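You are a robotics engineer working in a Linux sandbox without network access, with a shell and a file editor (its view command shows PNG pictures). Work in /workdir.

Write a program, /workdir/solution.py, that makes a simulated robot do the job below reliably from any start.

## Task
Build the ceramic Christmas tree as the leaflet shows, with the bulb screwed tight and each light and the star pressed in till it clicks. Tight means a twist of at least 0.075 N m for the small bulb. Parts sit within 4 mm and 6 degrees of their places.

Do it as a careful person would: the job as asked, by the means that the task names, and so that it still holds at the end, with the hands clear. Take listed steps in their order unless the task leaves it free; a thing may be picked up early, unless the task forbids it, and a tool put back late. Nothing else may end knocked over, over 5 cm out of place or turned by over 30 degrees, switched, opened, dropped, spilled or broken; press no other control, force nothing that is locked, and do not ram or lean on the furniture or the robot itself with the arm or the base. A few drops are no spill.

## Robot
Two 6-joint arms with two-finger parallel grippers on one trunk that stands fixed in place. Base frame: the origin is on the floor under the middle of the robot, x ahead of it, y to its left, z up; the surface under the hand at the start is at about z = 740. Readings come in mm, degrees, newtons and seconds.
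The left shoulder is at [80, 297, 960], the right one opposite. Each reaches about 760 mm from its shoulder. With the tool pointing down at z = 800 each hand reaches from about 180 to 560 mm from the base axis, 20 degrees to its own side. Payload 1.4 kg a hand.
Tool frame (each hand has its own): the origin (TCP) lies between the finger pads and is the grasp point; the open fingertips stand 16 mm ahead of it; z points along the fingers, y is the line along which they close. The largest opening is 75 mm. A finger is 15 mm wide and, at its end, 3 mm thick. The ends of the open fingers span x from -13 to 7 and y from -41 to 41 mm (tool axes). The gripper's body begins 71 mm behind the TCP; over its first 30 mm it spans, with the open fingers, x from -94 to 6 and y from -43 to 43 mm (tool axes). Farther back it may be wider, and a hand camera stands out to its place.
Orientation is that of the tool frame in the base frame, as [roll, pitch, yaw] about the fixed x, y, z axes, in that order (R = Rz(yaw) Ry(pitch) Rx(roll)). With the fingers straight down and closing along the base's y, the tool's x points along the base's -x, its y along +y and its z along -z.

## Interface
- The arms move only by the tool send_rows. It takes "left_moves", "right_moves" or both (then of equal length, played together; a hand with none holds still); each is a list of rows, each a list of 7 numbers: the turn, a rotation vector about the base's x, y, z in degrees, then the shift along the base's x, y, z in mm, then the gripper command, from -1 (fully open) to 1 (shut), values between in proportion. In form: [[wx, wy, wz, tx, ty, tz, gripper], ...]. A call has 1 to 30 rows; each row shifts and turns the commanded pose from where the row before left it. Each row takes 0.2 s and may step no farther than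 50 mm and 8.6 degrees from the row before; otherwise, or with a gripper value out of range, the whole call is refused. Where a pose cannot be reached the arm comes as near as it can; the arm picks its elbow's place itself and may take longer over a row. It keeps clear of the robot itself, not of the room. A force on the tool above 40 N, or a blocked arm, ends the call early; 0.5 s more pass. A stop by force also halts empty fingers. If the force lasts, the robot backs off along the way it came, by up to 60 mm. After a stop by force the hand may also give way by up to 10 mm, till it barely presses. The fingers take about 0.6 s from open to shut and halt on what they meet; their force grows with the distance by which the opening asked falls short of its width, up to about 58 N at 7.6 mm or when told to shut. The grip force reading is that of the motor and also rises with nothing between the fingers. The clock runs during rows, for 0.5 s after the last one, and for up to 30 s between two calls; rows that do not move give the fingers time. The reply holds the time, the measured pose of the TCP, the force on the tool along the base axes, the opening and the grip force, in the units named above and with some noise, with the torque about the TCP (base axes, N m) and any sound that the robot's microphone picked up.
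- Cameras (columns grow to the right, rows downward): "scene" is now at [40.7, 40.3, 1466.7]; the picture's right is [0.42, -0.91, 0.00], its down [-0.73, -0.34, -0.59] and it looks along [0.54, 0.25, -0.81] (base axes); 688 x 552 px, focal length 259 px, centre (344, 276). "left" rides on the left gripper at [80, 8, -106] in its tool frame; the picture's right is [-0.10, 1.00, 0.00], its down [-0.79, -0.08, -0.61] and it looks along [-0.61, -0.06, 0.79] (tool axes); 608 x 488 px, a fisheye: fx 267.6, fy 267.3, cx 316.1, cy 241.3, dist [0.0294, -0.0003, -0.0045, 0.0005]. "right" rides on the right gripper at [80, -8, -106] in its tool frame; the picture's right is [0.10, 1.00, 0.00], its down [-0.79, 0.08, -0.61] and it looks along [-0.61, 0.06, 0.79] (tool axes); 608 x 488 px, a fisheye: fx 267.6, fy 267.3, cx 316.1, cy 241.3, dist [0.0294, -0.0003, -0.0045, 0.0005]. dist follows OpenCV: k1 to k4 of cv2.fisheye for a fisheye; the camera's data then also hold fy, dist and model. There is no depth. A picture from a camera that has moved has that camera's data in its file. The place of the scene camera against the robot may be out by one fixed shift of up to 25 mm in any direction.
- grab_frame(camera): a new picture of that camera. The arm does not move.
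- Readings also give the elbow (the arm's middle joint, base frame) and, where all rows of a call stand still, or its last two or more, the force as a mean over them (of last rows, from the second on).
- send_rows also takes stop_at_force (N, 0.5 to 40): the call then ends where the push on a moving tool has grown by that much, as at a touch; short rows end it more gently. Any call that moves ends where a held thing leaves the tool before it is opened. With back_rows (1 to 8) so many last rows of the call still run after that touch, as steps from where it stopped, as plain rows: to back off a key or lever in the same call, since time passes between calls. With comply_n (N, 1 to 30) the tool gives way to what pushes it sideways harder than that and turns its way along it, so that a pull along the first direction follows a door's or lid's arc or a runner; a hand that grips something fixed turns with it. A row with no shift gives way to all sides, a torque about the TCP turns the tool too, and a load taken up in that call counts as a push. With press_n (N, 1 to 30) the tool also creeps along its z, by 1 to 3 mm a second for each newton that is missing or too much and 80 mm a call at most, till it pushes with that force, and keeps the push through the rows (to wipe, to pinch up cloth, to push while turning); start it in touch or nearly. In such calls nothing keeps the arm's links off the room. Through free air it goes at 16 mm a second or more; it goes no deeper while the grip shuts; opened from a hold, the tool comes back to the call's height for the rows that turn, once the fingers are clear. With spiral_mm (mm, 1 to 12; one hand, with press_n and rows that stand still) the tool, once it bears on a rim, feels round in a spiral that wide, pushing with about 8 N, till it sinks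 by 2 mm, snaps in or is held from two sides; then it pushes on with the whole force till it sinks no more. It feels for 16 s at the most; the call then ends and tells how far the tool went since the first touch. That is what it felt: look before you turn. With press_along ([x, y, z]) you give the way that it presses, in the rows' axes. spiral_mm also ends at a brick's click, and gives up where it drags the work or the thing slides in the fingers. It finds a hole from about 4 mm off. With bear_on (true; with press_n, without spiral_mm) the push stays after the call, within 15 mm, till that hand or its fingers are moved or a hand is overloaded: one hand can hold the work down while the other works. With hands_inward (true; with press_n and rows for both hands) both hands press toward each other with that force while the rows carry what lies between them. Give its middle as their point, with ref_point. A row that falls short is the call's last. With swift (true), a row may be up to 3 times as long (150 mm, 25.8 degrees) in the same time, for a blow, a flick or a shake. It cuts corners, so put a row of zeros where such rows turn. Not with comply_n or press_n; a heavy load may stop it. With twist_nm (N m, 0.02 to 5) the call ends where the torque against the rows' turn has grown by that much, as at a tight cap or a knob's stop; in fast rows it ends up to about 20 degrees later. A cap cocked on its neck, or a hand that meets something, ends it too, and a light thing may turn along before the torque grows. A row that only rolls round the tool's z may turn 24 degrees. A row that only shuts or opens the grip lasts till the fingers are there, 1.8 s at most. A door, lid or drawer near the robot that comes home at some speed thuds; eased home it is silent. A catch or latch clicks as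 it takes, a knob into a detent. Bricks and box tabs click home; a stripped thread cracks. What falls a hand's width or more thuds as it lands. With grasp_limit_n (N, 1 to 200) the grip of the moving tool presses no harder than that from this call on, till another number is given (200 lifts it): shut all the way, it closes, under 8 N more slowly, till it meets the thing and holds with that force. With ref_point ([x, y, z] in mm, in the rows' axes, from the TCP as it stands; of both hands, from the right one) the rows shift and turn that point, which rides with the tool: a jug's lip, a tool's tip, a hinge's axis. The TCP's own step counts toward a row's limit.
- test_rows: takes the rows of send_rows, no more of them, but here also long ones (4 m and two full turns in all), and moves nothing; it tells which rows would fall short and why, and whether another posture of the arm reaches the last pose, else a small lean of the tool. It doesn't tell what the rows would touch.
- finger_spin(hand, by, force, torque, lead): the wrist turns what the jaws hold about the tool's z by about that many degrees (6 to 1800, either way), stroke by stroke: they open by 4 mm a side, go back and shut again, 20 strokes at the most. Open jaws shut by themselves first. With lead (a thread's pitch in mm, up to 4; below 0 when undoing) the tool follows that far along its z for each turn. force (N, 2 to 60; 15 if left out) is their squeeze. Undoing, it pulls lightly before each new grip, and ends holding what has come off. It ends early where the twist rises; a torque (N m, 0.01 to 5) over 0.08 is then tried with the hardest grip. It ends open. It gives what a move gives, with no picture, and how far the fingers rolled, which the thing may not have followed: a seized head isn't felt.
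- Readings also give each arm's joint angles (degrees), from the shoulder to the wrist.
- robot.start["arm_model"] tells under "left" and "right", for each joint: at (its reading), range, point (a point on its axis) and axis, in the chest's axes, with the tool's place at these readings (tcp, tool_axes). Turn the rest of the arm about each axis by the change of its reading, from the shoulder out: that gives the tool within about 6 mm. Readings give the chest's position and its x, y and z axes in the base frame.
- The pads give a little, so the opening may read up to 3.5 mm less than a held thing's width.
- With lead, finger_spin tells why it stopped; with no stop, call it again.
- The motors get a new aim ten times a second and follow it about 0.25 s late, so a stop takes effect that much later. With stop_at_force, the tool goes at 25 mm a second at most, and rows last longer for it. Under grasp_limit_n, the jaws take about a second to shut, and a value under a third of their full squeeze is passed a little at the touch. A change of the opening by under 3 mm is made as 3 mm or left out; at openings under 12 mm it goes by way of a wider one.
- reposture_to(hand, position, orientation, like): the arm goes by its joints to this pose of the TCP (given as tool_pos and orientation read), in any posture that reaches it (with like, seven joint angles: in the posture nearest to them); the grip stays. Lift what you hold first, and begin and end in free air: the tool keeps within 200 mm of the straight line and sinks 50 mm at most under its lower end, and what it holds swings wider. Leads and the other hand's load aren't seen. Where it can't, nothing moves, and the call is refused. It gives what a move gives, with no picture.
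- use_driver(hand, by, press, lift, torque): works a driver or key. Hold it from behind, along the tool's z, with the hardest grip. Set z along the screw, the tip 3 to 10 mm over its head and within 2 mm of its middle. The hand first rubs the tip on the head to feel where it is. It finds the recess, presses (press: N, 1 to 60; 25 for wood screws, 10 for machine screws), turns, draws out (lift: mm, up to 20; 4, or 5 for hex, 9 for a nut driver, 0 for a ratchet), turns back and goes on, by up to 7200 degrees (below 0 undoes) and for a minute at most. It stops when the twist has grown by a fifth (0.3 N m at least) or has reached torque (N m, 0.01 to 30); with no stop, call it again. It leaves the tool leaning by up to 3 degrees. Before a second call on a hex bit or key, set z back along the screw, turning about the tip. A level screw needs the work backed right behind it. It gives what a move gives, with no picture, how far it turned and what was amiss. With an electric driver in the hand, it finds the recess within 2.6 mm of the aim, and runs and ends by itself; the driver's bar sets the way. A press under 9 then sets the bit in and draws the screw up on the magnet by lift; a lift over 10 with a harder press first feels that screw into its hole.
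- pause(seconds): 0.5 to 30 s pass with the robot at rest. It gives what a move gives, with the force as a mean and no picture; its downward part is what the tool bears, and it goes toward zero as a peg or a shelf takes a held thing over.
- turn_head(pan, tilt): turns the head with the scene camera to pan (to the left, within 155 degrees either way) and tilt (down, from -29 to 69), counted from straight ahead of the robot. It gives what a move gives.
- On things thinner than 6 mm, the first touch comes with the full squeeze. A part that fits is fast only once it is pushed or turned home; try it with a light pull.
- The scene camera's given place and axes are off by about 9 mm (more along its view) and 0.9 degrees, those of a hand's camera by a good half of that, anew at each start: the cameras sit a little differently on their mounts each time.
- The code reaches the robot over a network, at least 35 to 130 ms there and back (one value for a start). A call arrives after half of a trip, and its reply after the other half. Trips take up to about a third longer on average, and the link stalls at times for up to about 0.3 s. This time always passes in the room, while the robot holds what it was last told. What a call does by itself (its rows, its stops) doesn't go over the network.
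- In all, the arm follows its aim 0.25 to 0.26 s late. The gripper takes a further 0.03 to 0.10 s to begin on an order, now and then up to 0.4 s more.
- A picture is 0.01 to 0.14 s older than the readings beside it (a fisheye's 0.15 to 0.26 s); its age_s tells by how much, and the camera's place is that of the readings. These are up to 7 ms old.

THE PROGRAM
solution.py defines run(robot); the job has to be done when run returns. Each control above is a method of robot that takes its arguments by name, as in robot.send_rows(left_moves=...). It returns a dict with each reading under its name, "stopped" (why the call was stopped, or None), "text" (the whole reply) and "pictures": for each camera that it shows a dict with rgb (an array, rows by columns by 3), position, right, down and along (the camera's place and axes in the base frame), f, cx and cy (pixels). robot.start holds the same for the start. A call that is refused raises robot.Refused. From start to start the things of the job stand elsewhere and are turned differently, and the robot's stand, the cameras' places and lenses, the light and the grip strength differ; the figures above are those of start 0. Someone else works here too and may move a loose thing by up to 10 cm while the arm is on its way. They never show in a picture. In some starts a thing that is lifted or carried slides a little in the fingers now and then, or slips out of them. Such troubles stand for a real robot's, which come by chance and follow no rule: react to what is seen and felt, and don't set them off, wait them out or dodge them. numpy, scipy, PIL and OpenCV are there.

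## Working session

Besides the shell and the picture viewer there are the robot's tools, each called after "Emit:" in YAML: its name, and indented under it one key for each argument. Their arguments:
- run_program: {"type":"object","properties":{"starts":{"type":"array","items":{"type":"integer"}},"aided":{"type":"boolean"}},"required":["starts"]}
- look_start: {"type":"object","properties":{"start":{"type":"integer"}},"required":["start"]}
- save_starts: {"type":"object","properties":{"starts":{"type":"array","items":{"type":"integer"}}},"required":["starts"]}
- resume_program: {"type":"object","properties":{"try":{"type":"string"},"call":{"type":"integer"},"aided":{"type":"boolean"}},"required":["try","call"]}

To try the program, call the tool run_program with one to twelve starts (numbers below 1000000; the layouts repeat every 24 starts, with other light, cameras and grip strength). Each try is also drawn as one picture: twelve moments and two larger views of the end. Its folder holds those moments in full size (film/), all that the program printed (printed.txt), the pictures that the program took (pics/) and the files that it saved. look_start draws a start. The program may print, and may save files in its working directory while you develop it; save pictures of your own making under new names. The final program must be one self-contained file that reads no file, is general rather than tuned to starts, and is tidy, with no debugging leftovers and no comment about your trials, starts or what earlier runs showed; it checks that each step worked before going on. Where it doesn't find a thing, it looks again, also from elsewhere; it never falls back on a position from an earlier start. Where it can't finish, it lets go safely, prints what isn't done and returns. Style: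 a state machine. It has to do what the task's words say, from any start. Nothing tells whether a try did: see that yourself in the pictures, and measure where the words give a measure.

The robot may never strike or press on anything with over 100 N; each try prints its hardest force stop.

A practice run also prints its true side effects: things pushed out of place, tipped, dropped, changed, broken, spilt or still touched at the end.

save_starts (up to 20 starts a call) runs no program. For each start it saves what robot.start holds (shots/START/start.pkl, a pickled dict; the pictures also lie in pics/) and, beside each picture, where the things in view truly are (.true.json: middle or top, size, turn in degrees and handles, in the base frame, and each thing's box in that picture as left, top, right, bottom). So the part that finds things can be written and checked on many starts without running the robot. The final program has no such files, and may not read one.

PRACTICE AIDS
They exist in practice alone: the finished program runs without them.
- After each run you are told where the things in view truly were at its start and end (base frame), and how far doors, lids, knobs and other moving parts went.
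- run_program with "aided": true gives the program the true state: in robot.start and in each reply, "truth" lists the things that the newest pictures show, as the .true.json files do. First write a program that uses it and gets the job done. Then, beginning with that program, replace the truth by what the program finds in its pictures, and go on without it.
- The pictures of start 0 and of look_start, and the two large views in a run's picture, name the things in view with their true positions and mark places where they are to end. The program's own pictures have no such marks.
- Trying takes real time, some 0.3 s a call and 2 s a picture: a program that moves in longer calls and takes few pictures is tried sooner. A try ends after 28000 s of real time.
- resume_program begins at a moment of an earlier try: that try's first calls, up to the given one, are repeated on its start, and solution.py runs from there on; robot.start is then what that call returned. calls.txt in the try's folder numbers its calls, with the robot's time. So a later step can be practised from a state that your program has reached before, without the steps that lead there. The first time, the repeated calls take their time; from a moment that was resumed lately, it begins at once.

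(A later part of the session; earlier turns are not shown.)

Emit:
run_program:
  starts: [0]
  aided: true

```text
start 0: the program ran to its end; ended at 26 s after 27 calls; force stops 0; side effects: none; picture: runs/004_start0/film.png
truly, at the start (base frame, mm): tree base middle [464.0, 243.0, 763.0], turned -87.0 degrees; large tree tier middle [435.0, 441.0, 776.0], turned -180.0 degrees; middle tree tier middle [317.0, 671.0, 773.0], turned 151.0 degrees; small tree tier middle [595.0, 642.0, 781.0], turned -55.0 degrees; small bulb middle [274.0, -16.0, 751.0], turned -138.0 degrees; red peg light middle [292.0, -171.0, 746.0], turned -46.0 degrees; red peg light middle [588.0, -11.0, 746.0], turned -21.0 degrees; red peg light middle [282.0, 133.0, 746.0], turned -61.0 degrees; red peg light middle [391.0, 132.0, 746.0], turned -155.0 degrees; red peg light middle [507.0, -215.0, 746.0], turned 58.0 degrees; yellow peg light middle [264.0, 220.0, 746.0], turned -22.0 degrees; yellow peg light middle [577.0, 218.0, 746.0], turned -156.0 degrees; yellow peg light middle [478.0, 112.0, 746.0], turned 149.0 degrees; yellow peg light middle [368.0, -179.0, 746.0], turned 52.0 degrees; yellow peg light middle [543.0, 124.0, 746.0], turned -164.0 degrees; blue peg light middle [340.0, 228.0, 746.0], turned -150.0 degrees
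truly, at the end (base frame, mm): tree base middle [464.0, 243.0, 763.0], turned -87.0 degrees; large tree tier middle [435.0, 441.0, 776.0], turned -180.0 degrees; middle tree tier middle [317.0, 671.0, 773.0], turned 151.0 degrees; small tree tier middle [595.0, 642.0, 781.0], turned -55.0 degrees; small bulb middle [274.0, -16.0, 751.0], turned -138.0 degrees; red peg light middle [292.0, -171.0, 746.0], turned -46.0 degrees; red peg light middle [588.0, -11.0, 746.0], turned -21.0 degrees; red peg light middle [282.0, 133.0, 746.0], turned -61.0 degrees; red peg light middle [391.0, 132.0, 746.0], turned -155.0 degrees; red peg light middle [507.0, -215.0, 746.0], turned 58.0 degrees; yellow peg light middle [264.0, 220.0, 746.0], turned -22.0 degrees; yellow peg light middle [577.0, 218.0, 746.0], turned -156.0 degrees; yellow peg light middle [478.0, 112.0, 746.0], turned 149.0 degrees; yellow peg light middle [368.0, -179.0, 746.0], turned 52.0 degrees; yellow peg light middle [543.0, 124.0, 746.0], turned -164.0 degrees; blue peg light middle [340.0, 228.0, 746.0], turned -150.0 degrees
1.0, 73.3, 90.5, -14.9]
right_elbow: [107.1, -313.0, 1222.1]
left joints allow a turn about the tool's z of: [130.0, -110.0]
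chest position: [-0.0, -0.0, 960.0]
chest axes: [[1.0, 0.0, 0.0], [0.0, 1.0, 0.0], [0.0, 0.0, 1.0]]
head pan, tilt: [24.9, 53.8]
dict_keys(['stopped', 'text', 'time_s', 'left_tool_pos', 'left_orientation', 'left_ft_force', 'left_wrist_torque', 'left_finger_gap', 'left_finger_force', 'left_joint angles', 'left_elbow', 'right_tool_pos', 'right_orientation', 'right_ft_force', 'right_wrist_torque', 'right_finger_gap', 'right_finger_force', 'right_joint angles', 'right_elbow', "left joints allow a turn about the tool's z of", 'chest position', 'chest axes', 'head pan, tilt', 'truth', 'pictures'])
go left [ 400  250 1000] err [3.4 0.3 0.5] [ 0.  -0.8  0.1] F [-0.2, -0.3, 0.7] q [9.5, -2.0, 0.0, 104.4, 47.2, 94.9, 8.3] t 2.4
taken
dict_keys(['stopped', 'text', 'taken', 'truth', 'pictures'])
go left [ 520  250 1020] err [-5.1 -1.3 -2.9] [-0.8  1.3  0.2] F [0.2, -0.5, 0.8] q [8.5, 1.8, 0.0, 112.1, 7.7, 97.0, 5.2] t 4.2
go left [ 600  250 1020] err [ 2.5  1.4 -0.2] [ 0.1 -0.9  0.7] F [-1.9, -0.4, 0.1] q [7.0, 17.2, 0.0, 98.9, -1.8, 97.1, 3.0] t 5.5
go left [ 620  350 1000] err [2.3 1.8 3.2] [ 0.3 -0.2  0.9] F [-0.8, -0.2, 0.4] q [-6.6, 21.1, 0.0, 101.2, -12.3, 84.8, -2.3] t 7.0
go left [ 620  150 1000] err [ 3.5 -5.2  4.5] [ 0.1 -1.9 -2.5] F [0.0, 1.0, -1.1] q [19.5, 25.7, 0.0, 95.6, -12.5, 106.1, 5.3] t 9.2
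go left [600 250 940] err [-2.2  5.1 -7.9] [0.3 1.8 2.3] F [1.2, 0.2, -0.1] q [7.1, 23.6, 0.0, 109.0, -15.4, 98.5, 4.0] t 10.9
go left [464 243 920] err [ 8.  -0.5  4.9] [-0.5 -3.1 -0.8] F [-2.7, 0.6, -0.3] q [7.2, 41.4, 0.0, 60.3, 75.2, 89.9, 6.4] t 13.8
go left [464 243 830] err [-6.4 -0.5  2.7] [-0.2  1.9 -0.1] F [0.0, -0.1, 0.4] q [7.3, 46.3, 0.0, 73.7, 61.8, 89.6, 7.2] t 15.5
go left [464 243 920] err [ 5.5 -1.8 -7. ] [-0.4 -0.8 -0. ] F [-0.2, 0.7, -1.2] q [7.3, 43.4, 0.0, 59.9, 75.9, 89.7, 7.3] t 16.8
go left [435 441 900] err [-6.1 -2.2  6.3] [0.1 0.8 1.5] F [-2.4, -0.2, -0.4] q [-18.6, 39.4, 0.0, 68.4, 72.9, 90.4, -17.0] t 18.9
go left [317 671 900] err [3.2 7.1 1.2] [ 1.6 -0.4 -0.7] F [-1.5, -1.2, -1.0] q [-53.0, 58.0, 0.0, 36.2, 84.3, 90.6, -23.7] t 21.4
go left [560 620 900] err [-2.249e+02  5.200e+01 -2.000e-01] [ 1.1 -0.1 -1.6] F [-0.1, -0.2, 1.0] q [-51.2, 61.9, 0.0, 29.1, 88.1, 90.6, -22.8] t 22.3
go right [400   0 900] err [3.5 3.5 0.2] [ 1.3 -1.1  0.8] F [-1.5, -2.1, 0.1] q [38.0, 54.4, 0.0, 43.0, 80.9, 89.6, 37.1] t 25.9
```

```bash
cd /workdir/runs/004_start0; ls . pics film; cat calls.txt | head -40; head -c 6000 printed.txt | tail -c 3500
```

```text
.:
calls.txt
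film
film.png
log.pkl
pics
printed.txt
solution.py

film:
00_0s.png
01_5s.png
02_5s.png
03_11s.png
04_11s.png
05_17s.png
06_17s.png
07_22s.png
08_22s.png
09_22s.png
10_22s.png
11_26s.png

pics:
000_left.json
000_left.png
000_right.json
000_right.png
000_scene.json
000_scene.png
003_left.json
003_left.png
005_left.json
005_left.png
008_left.json
008_left.png
010_left.json
010_left.png
012_left.json
012_left.png
015_left.json
015_left.png
017_left.json
017_left.png
019_left.json
019_left.png
023_left.json
023_left.png
025_left.json
025_left.png
028_left.json
028_left.png
029_scene.json
029_scene.png
031_right.json
031_right.png
1 1.6 s send_rows
2 2.4 s send_rows
3 2.5 s grab_frame
4 4.2 s send_rows
5 4.2 s grab_frame
6 5.5 s send_rows
7 5.6 s grab_frame
8 7.0 s send_rows
9 7.1 s grab_frame
10 9.2 s send_rows
11 9.3 s grab_frame
12 10.9 s send_rows
13 11.0 s grab_frame
14 13.8 s send_rows
15 13.9 s grab_frame
16 15.5 s send_rows
17 15.6 s grab_frame
18 16.8 s send_rows
19 18.9 s send_rows
20 19.0 s grab_frame
21 21.4 s send_rows
22 21.5 s grab_frame
23 22.3 s send_rows
24 22.4 s grab_frame
25 22.5 s grab_frame
26 25.9 s send_rows
27 26.0 s grab_frame
0, 752.0]}, {'name': 'yellow peg light', 'centre': [543.0, 124.0, 746.0], 'size': [12.0, 12.0, 40.0], 'yaw': -164.0, 'tilt': 90, 'foot_top_z': [740.0, 752.0]}, {'name': 'blue peg light', 'centre': [340.0, 228.0, 746.0], 'size': [12.0, 12.0, 40.0], 'yaw': -150.0, 'tilt': 90, 'foot_top_z': [740.0, 752.0]}]
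['Refused', 'start']
go left [ 400  250 1000] err [-6.8 -0.5 -2.1] [-0.1  1.7 -0.4] F [2.2, -1.1, 2.1] q [9.6, -2.0, 0.0, 104.3, 49.7, 94.2, 8.1] t 1.6
time_s: 1.6
left_tool_pos: [393.2, 249.5, 997.9]
left_orientation: [-179.9, 28.3, 179.6]
left_ft_force: [2.2, -1.1, 2.1]
left_wrist_torque: [-0.01, 0.01, -0.03]
left_finger_gap: 74.9
left_finger_force: 0.0
left_joint angles: [9.6, -2.0, 0.0, 104.3, 49.7, 94.2, 8.1]
left_elbow: [71.1, 298.0, 1223.8]
right_tool_pos: [303.0, -380.8, 967.3]
right_orientation: [-179.6, -0.7, 179.4]
right_ft_force: [-0.4, -0.3, -0.5]
right_wrist_torque: [0.04, 0.02, -0.02]
right_finger_gap: 74.9
right_finger_force: 0.0
right_joint angles: [-15.6, 6.3, 0.0, 101.0, 73.3, 90.5, -14.9]
right_elbow: [107.1, -313.0, 1222.1]
left joints allow a turn about the tool's z of: [130.0, -110.0]
chest position: [-0.0, -0.0, 960.0]
chest axes: [[1.0, 0.0, 0.0], [0.0, 1.0, 0.0], [0.0, 0.0, 1.0]]
head pan, tilt: [24.9, 53.8]
dict_keys(['stopped', 'text', 'time_s', 'left_tool_pos', 'left_orientation', 'left_ft_force', 'left_wrist_torque', 'left_finger_gap', 'left_finger_force', 'left_joint angles', 'left_elbow', 'right_tool_pos', 'right_orientation', 'right_ft_force', 'right_wrist_torque', 'right_finger_gap', 'right_finger_force', 'right_joint angles', 'right_elbow', "left joints allow a turn about the tool's z of", 'chest position', 'chest axes', 'head pan, tilt', 'truth', 'pictures'])
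go left [ 400  250 1000] err [3.4 0.3 0.5] [ 0.  -0.8  0.1] F [-0.2, -0.3, 0.7] q [9.5, -2.0, 0.0, 104.4, 47.2, 94.9, 8.3] t 2.4
taken
dict_keys(['stopped', 'text', 'taken', 'truth', 'pictures'])
go left [ 520  250 1020] err [-5.1 -1.3 -2.9] [-0.8  1.3  0.2] F [0.2, -0.5, 0.8] q [8.5, 1.8, 0.0, 112.1, 7.7, 97.0, 5.2] t 4.2
go left [ 600  250 1020] err [ 2.5  1.4 -0.2] [ 0.1 -0.9  0.7] F [-1.9, -0.4, 0.1] q [7.0, 17.2, 0.0, 98.9, -1.8, 97.1, 3.0] t 5.5
go left [ 620  350 1000] err [2.3 1.8 3.2] [ 0.3 -0.2  0.9] F [-0.8, -0.2, 0.4] q [-6.6, 21.1, 0.0, 101.2, -12.3, 84.8, -2.3] t 7.0
go left [ 620  150 1000] err [ 3.5 -5.2  4.5] [ 0.1 -1.9 -2.5] F [0.0, 1.0, -1.1] q [19.5, 25.7, 0.0, 95.6, -12.5, 106.1, 5.3] t 9.2
go left [600 250 940] err [-2.2  5.1 -7.9] [0.3 1.8 2.3] F [1.2, 0.2, -0.1] q [7.1, 23.6, 0.0, 109.0, -15.4, 98.5, 4.0] t 10.9
go left [464 243 920] err [ 8.  -0.5  4.9] [-0.5 -3.1 -0.8] F [-2.7, 0.6, -0.3] q [7.2, 41.4, 0.0, 60.3, 75.2, 89.9, 6.4] t 13.8
go left [464 243 830] err [-6.4 -0.5  2.7] [-0.2  1.9 -0.1] F [0.0, -0.1, 0.4] q [7.3, 46.3, 0.0, 73.7, 61.8, 89.6, 7.2] t 15.5
go left [464 243 920] err [ 5.5 -1.8 -7. ] [-0.4 -0.8 -0. ] F [-0.2, 0.7, -1.2] q [7.3, 43.4, 0.0, 59.9, 75.9, 89.7, 7.3] t 16.8
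go left [435 441 900] err [-6.1 -2.2  6.3] [0.1 0.8 1.5] F [-2.4, -0.2, -0.4] q [-18.6, 39.4, 0.0, 68.4, 72.9, 90.4, -17.0] t 18.9
go left [317 671 900] err [3.2 7.1 1.2] [ 1.6 -0.4 -0.7] F [-1.5, -1.2, -1.0] q [-53.0, 58.0, 0.0, 36.2, 84.3, 90.6, -23.7] t 21.4
go left [560 620 900] err [-2.249e+02  5.200e+01 -2.000e-01] [ 1.1 -0.1 -1.6] F [-0.1, -0.2, 1.0] q [-51.2, 61.9, 0.0, 29.1, 88.1, 90.6, -22.8] t 22.3
go right [400   0 900] err [3.5 3.5 0.2] [ 1.3 -1.1  0.8] F [-1.5, -2.1, 0.1] q [38.0, 54.4, 0.0, 43.0, 80.9, 89.6, 37.1] t 25.9
```

View /workdir/runs/004_start0/film.png

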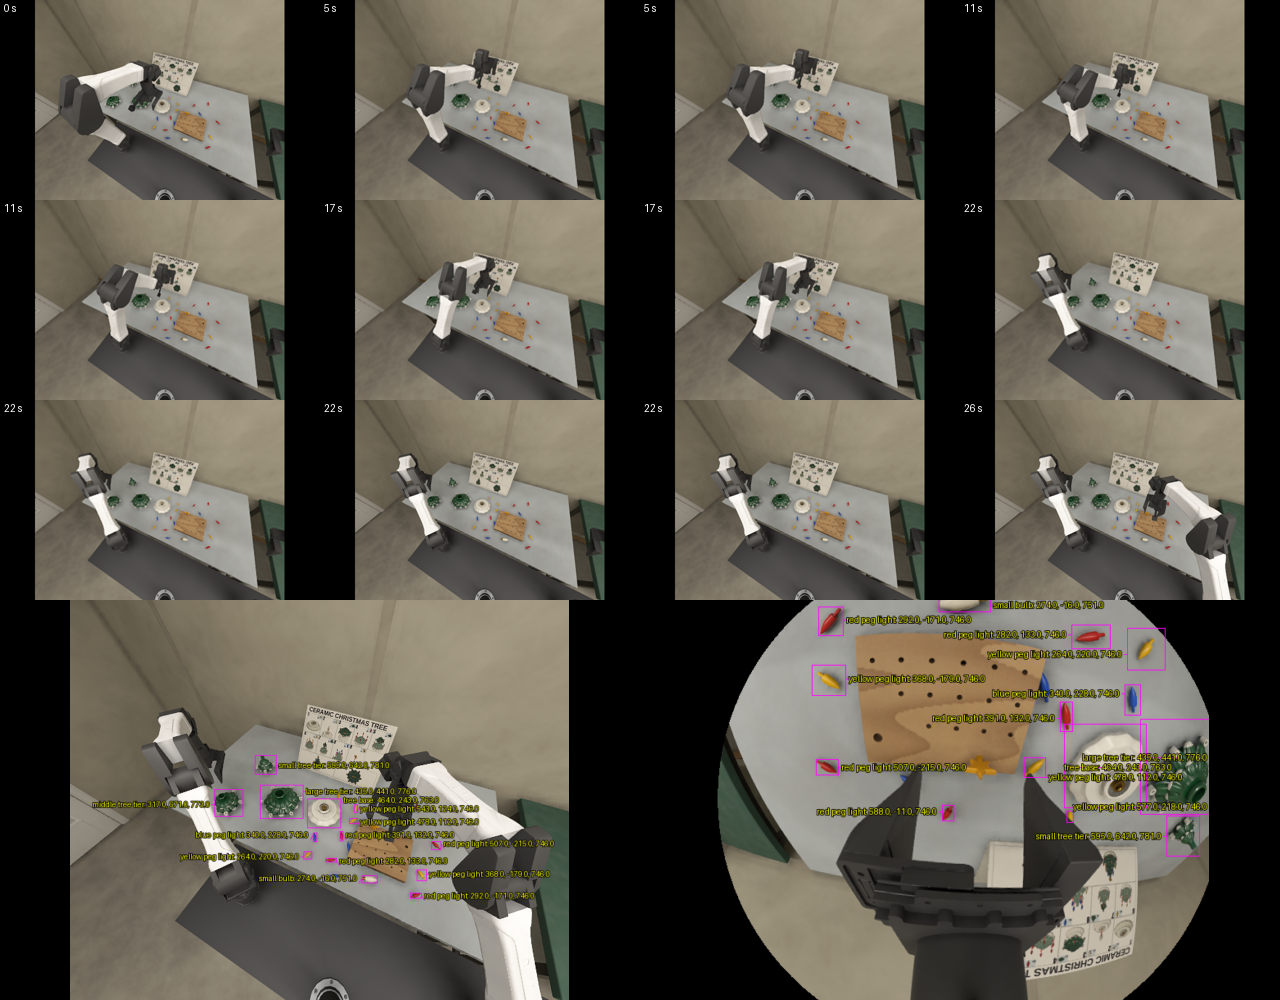

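```bash
cd /workdir; cat > dev/mont.py <<'E'
import sys,cv2,numpy as np
# usage: mont.py out cols scale rot(0/1) [crop=x0,y0,x1,y1] files...
out,cols,sc,rot=sys.argv[1],int(sys.argv[2]),float(sys.argv[3]),int(sys.argv[4]); fs=sys.argv[5:]
crop=None
if fs[0].startswith('crop='): crop=[int(v) for v in fs[0][5:].split(',')]; fs=fs[1:]
ims=[]
for f in fs:
    im=cv2.imread(f)
    if crop: im=im[crop[1]:crop[3],crop[0]:crop[2]]
    if rot: im=im[::-1,::-1]
    im=cv2.resize(im,None,fx=sc,fy=sc,interpolation=cv2.INTER_CUBIC if sc>1 else cv2.INTER_AREA)
    cv2.putText(im,f.split('/')[-1][:-4],(4,14),0,0.5,(255,0,255),1); ims.append(im)
h=max(i.shape[0] for i in ims); w=max(i.shape[1] for i in ims)
W=np.zeros((h*((len(ims)+cols-1)//cols),w*cols,3),np.uint8)
for k,i in enumerate(ims): W[k//cols*h:k//cols*h+i.shape[0],k%cols*w:k%cols*w+i.shape[1]]=i
cv2.imwrite(out,W)
E
p=runs/004_start0/pics; python3 dev/mont.py /tmp/a.png 2 1.5 1 $p/005_left.png $p/008_left.png $p/010_left.png $p/012_left.png; python3 dev/mont.py /tmp/b.png 3 1.1 0 $p/017_left.png $p/019_left.png $p/023_left.png $p/025_left.png $p/031_right.png $p/015_left.png
```

```text
(no output)
```

View /tmp/a.png

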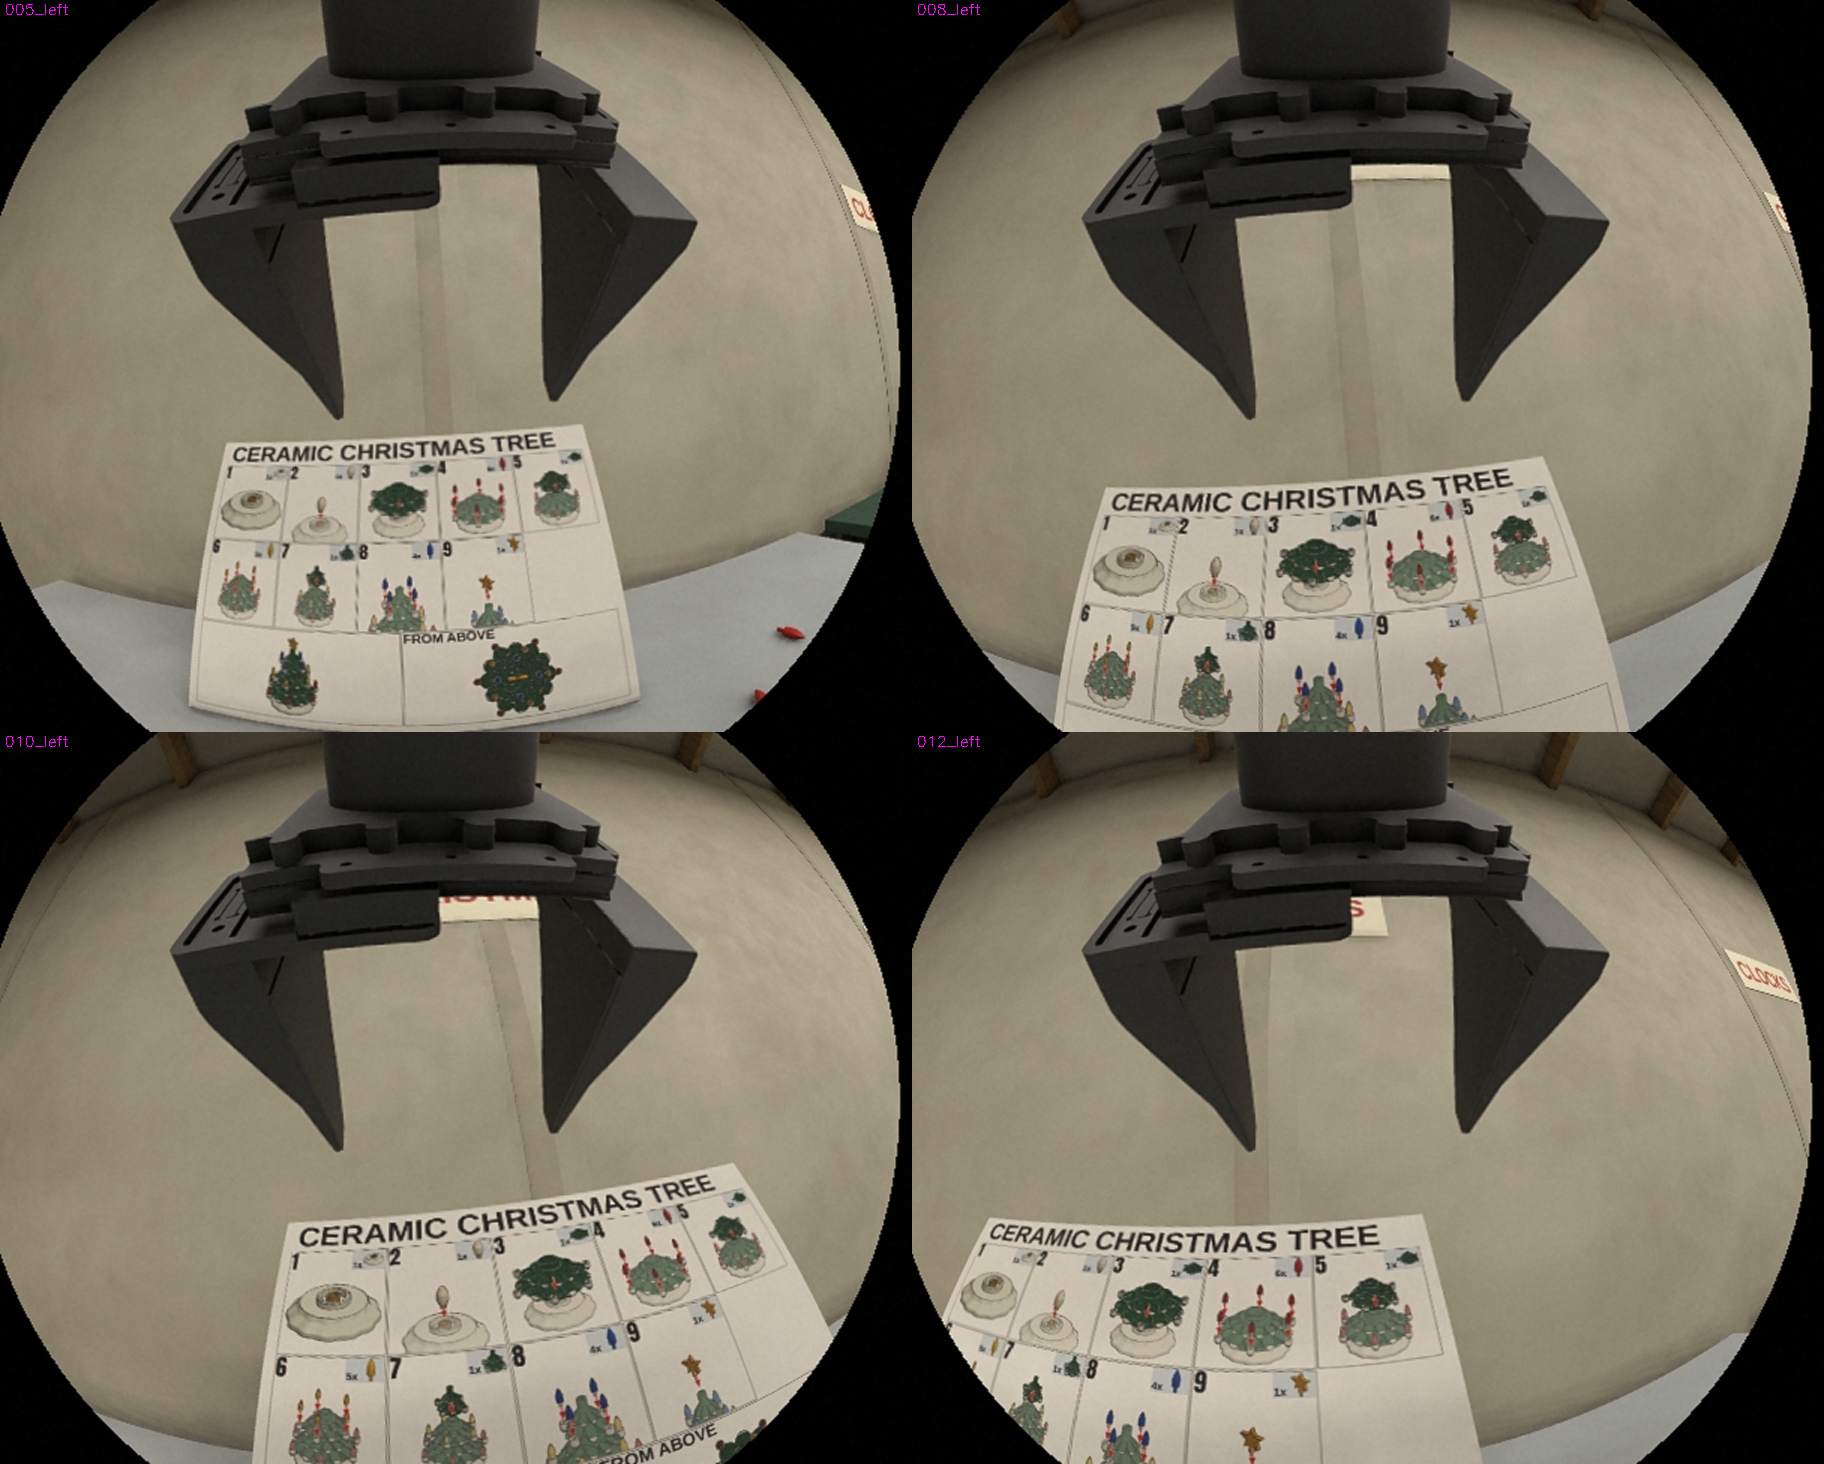

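View /tmp/b.png

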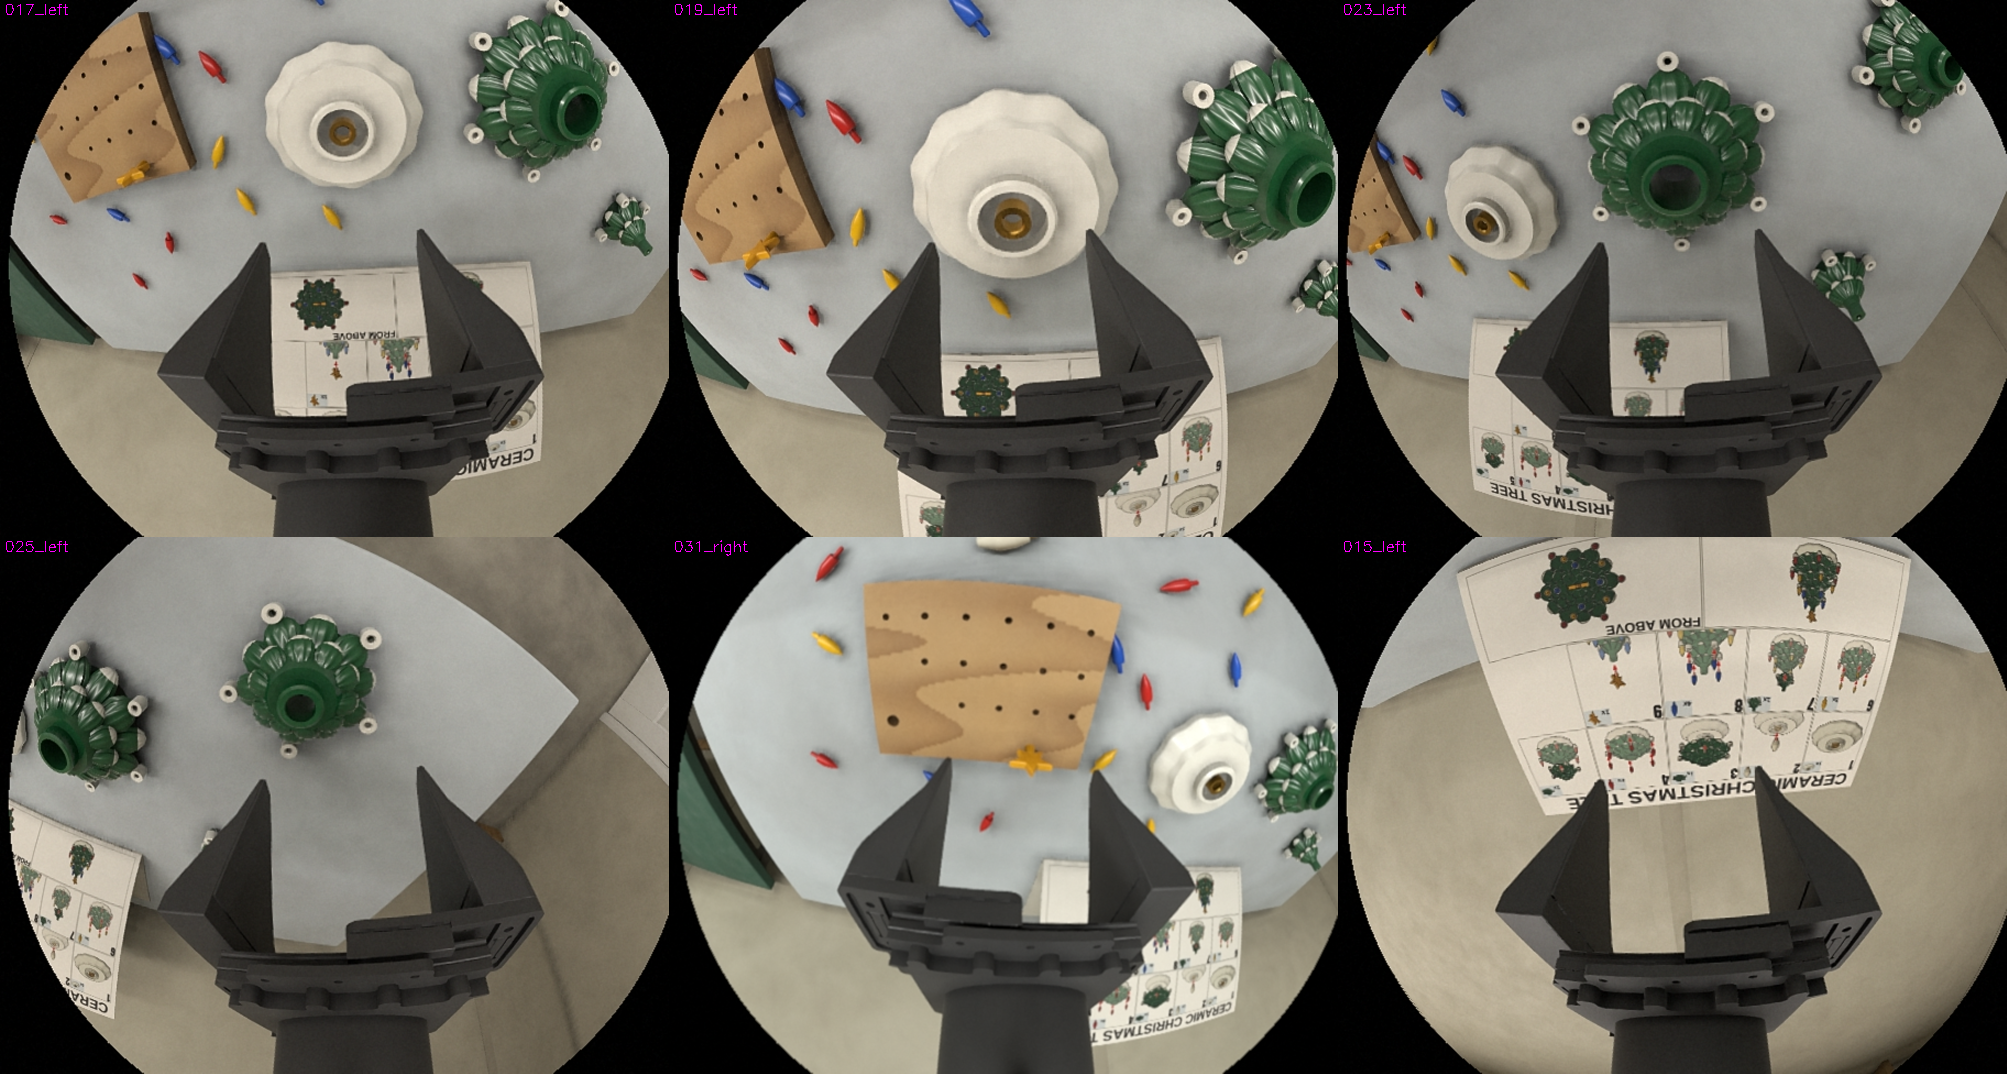

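```bash
cd /workdir; cat > /tmp/st2.py <<'E'
import json,collections,numpy as np,pickle
import matplotlib
E
python3 /tmp/st2.py; python3 -c "import torch" ; python3 -c "import numba"; which gcc g++; pip list 2>/dev/null | head -40
cat > /tmp/st2.py <<'E'
import json,collections,numpy as np,pickle
for i in range(24):
    seen={}
    for c in ['scene','left','right']:
        d=json.load(open(f'shots/{i}/pics/000_{c}.true.json'))
        for t in d['things']: seen[(t['name'],tuple(t['centre']))]=t
    L=list(seen.values())
    def rr(c): return int(min(np.hypot(c[0]-60,c[1]-300),np.hypot(c[0]-60,c[1]+300)))
    f=lambda n:[(int(t['centre'][0]),int(t['centre'][1]),rr(t['centre'])) for t in L if n in t['name']]
    print(i,'base',f('base')[0],'L',f('large')[0],'M',f('middle')[0],'S',f('small tree')[0],'bulb',f('bulb')[0],'far',sorted([rr(t['centre']) for t in L if 'peg' in t['name']])[-3:],'stand',[(t['centre'][:2]) for t in L if 'peg' in t['name'] and t['tilt']==0][:3])
s=pickle.load(open('shots/0/start.pkl','rb'))
s2=pickle.load(open('shots/5/start.pkl','rb'))
print(s2['arm_model']['left'])
E
python3 /tmp/st2.py
```

```text
0 base (464, 243, 408) L (435, 441, 400) M (317, 671, 451) S (595, 642, 634) bulb (274, -16, 355) far [514, 523, 601] stand []
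1 base (463, 249, 406) L (575, 447, 535) M (379, 657, 478) S (622, 638, 655) bulb (328, 140, 312) far [529, 563, 606] stand [[395.0, -110.0]]
2 base (592, 217, 538) L (564, 472, 532) M (376, 618, 448) S (687, 726, 758) bulb (301, -50, 347) far [563, 629, 634] stand []
3 base (482, 148, 448) L (556, 368, 500) M (456, 617, 507) S (670, 590, 675) bulb (293, -102, 305) far [601, 638, 671] stand []
4 base (491, 341, 432) L (476, 560, 490) M (326, 769, 539) S (525, 795, 679) bulb (302, -168, 275) far [484, 527, 557] stand []
5 base (450, 200, 402) L (449, 424, 408) M (353, 595, 415) S (667, 548, 655) bulb (292, -142, 280) far [507, 555, 604] stand []
6 base (500, 250, 442) L (498, 471, 470) M (396, 727, 543) S (577, 694, 650) bulb (445, 116, 426) far [492, 559, 579] stand [[444.0, -29.0]]
7 base (451, 162, 414) L (442, 431, 403) M (339, 672, 465) S (550, 633, 592) bulb (526, -178, 481) far [533, 576, 622] stand []
8 base (572, 138, 537) L (474, 408, 427) M (385, 588, 434) S (729, 563, 718) bulb (309, -131, 300) far [429, 582, 608] stand []
9 base (494, 106, 475) L (520, 315, 460) M (426, 439, 391) S (675, 534, 658) bulb (665, -305, 605) far [518, 588, 601] stand []
10 base (398, 202, 351) L (449, 450, 416) M (334, 543, 366) S (676, 687, 727) bulb (287, 84, 313) far [513, 554, 621] stand []
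11 base (412, 139, 387) L (482, 360, 426) M (337, 530, 360) S (529, 586, 549) bulb (532, -179, 487) far [542, 562, 564] stand []
12 base (539, 193, 490) L (518, 399, 468) M (431, 566, 456) S (627, 640, 661) bulb (397, -216, 347) far [577, 600, 627] stand []
13 base (516, 288, 456) L (584, 467, 549) M (357, 680, 482) S (543, 719, 639) bulb (516, 140, 483) far [582, 609, 612] stand []
14 base (437, 229, 383) L (530, 476, 501) M (434, 659, 518) S (666, 704, 728) bulb (307, -158, 284) far [625, 627, 690] stand []
15 base (550, 150, 512) L (485, 375, 431) M (485, 569, 502) S (658, 647, 691) bulb (355, -217, 306) far [530, 681, 732] stand []
16 base (443, 216, 392) L (543, 409, 495) M (333, 685, 471) S (558, 602, 582) bulb (250, -96, 278) far [375, 441, 631] stand []
17 base (480, 290, 420) L (454, 522, 452) M (405, 735, 555) S (657, 721, 730) bulb (283, -55, 331) far [603, 605, 627] stand []
18 base (457, 144, 426) L (470, 365, 415) M (345, 623, 430) S (667, 642, 696) bulb (264, -142, 258) far [393, 501, 618] stand []
19 base (470, 94, 458) L (525, 322, 465) M (431, 562, 454) S (686, 554, 675) bulb (301, -82, 324) far [601, 613, 615] stand []
20 base (450, 200, 402) L (403, 412, 360) M (293, 669, 436) S (462, 624, 516) bulb (651, -60, 637) far [419, 495, 541] stand []
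21 base (495, 89, 483) L (525, 339, 466) M (399, 507, 397) S (597, 527, 583) bulb (531, -264, 472) far [579, 585, 586] stand []
22 base (546, 315, 486) L (609, 516, 589) M (457, 784, 625) S (628, 776, 741) bulb (461, 170, 421) far [523, 566, 681] stand [[525.0, 75.0]]
23 base (499, 110, 478) L (444, 335, 385) M (402, 622, 469) S (659, 491, 628) bulb (324, -253, 268) far [572, 607, 671] stand []
{'at': [26.48, 8.34, 0.0, 86.87, 84.31, 89.62, 25.97], 'range': [[-148.0, 173.0], [-88.0, 118.0], [0.0, 0.0], [2.0, 175.0], [-88.0, 88.0], [2.0, 178.0], [-118.0, 118.0]], 'point': [[60.0, 300.0, -40.9], [77.9, 291.1, 0.0], [77.9, 291.1, 0.0], [112.1, 274.0, 261.2], [335.4, 162.8, 298.7], [371.3, 144.9, 225.1], [336.2, 162.2, 189.5]], 'axis': [[0.0, 0.0, -1.0], [0.4459, 0.8951, 0.0], [0.0, 0.0, 0.0], [0.4459, 0.8951, 0.0], [0.4459, 0.8951, 0.0], [0.8951, -0.4458, 0.0086], [-0.0047, 0.0098, 0.9999]], 'slides': [False, False, False, False, False, False, False], 'tcp': [292.8, 161.3, 58.3], 'tool_axes': [[-1.0, 0.0089, -0.0048], [0.0089, 0.9999, -0.0098], [0.0047, -0.0098, -0.9999]]}Traceback (most recent call last):
  File "/tmp/st2.py", line 2, in <module>
    import matplotlib
ModuleNotFoundError: No module named 'matplotlib'
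Traceback (most recent call last):
  File "<string>", line 1, in <module>
    import torch
ModuleNotFoundError: No module named 'torch'
Traceback (most recent call last):
  File "<string>", line 1, in <module>
    import numba
ModuleNotFoundError: No module named 'numba'
which: no gcc in (/usr/local/sbin:/usr/local/bin:/usr/sbin:/usr/bin:/sbin:/bin)
which: no g++ in (/usr/local/sbin:/usr/local/bin:/usr/sbin:/usr/bin:/sbin:/bin)
```

Emit:
save_starts:
  starts: [26,39,50,63]

```text
shots/26: start.pkl, pics/000_scene.true.json, pics/000_right.true.json, pics/000_left.true.json
shots/39: start.pkl, pics/000_scene.true.json, pics/000_right.true.json, pics/000_left.true.json
shots/50: start.pkl, pics/000_scene.true.json, pics/000_right.true.json, pics/000_left.true.json
shots/63: start.pkl, pics/000_scene.true.json, pics/000_right.true.json, pics/000_left.true.json
```

```bash
cd /workdir; sed -i 's/for i in range(24)/for i in [2,26,50,15,39,63]/' /tmp/st2.py; python3 /tmp/st2.py | head -6; python3 - <<'E'
import pickle
for i in [2,26,50,15,39,63]:
    s=pickle.load(open(f'shots/{i}/start.pkl','rb')); print(i,s['left_tool_pos'],s['pictures']['scene']['f'],s['pictures']['left']['f'],s['pictures']['left']['cx'],s['head pan, tilt'])
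E
python3 dev/mont.py /tmp/a.png 3 1 0 shots/{2,26,15}/pics/000_scene.png shots/{2,26,15}/pics/000_left.png
```

```text
2 base (592, 217, 538) L (564, 472, 532) M (376, 618, 448) S (687, 726, 758) bulb (301, -50, 347) far [563, 629, 634] stand []
26 base (592, 217, 538) L (564, 472, 532) M (376, 618, 448) S (687, 726, 758) bulb (301, -50, 347) far [563, 629, 634] stand []
50 base (592, 217, 538) L (564, 472, 532) M (376, 618, 448) S (687, 727, 758) bulb (301, -49, 347) far [563, 629, 634] stand []
15 base (550, 150, 512) L (485, 375, 431) M (485, 569, 502) S (658, 647, 691) bulb (355, -217, 306) far [530, 681, 732] stand []
39 base (550, 150, 512) L (485, 375, 431) M (485, 569, 502) S (658, 647, 691) bulb (355, -217, 306) far [530, 681, 732] stand []
63 base (550, 150, 512) L (485, 375, 431) M (485, 569, 502) S (658, 647, 691) bulb (355, -217, 306) far [530, 681, 732] stand []
2 [318.2, 236.9, 969.2] 303.0 267.6 316.1 [22.5, 60.8]
26 [311.4, 245.9, 1019.6] 258.1 267.6 316.1 [17.8, 59.3]
50 [315.3, 241.3, 990.3] 353.8 267.6 316.1 [16.8, 59.5]
15 [315.7, 114.5, 968.6] 343.1 267.6 316.1 [14.6, 65.3]
39 [275.2, 434.7, 1015.6] 292.2 267.6 316.1 [13.3, 58.8]
63 [277.2, 436.2, 1001.7] 304.8 267.6 316.1 [16.7, 61.6]
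```

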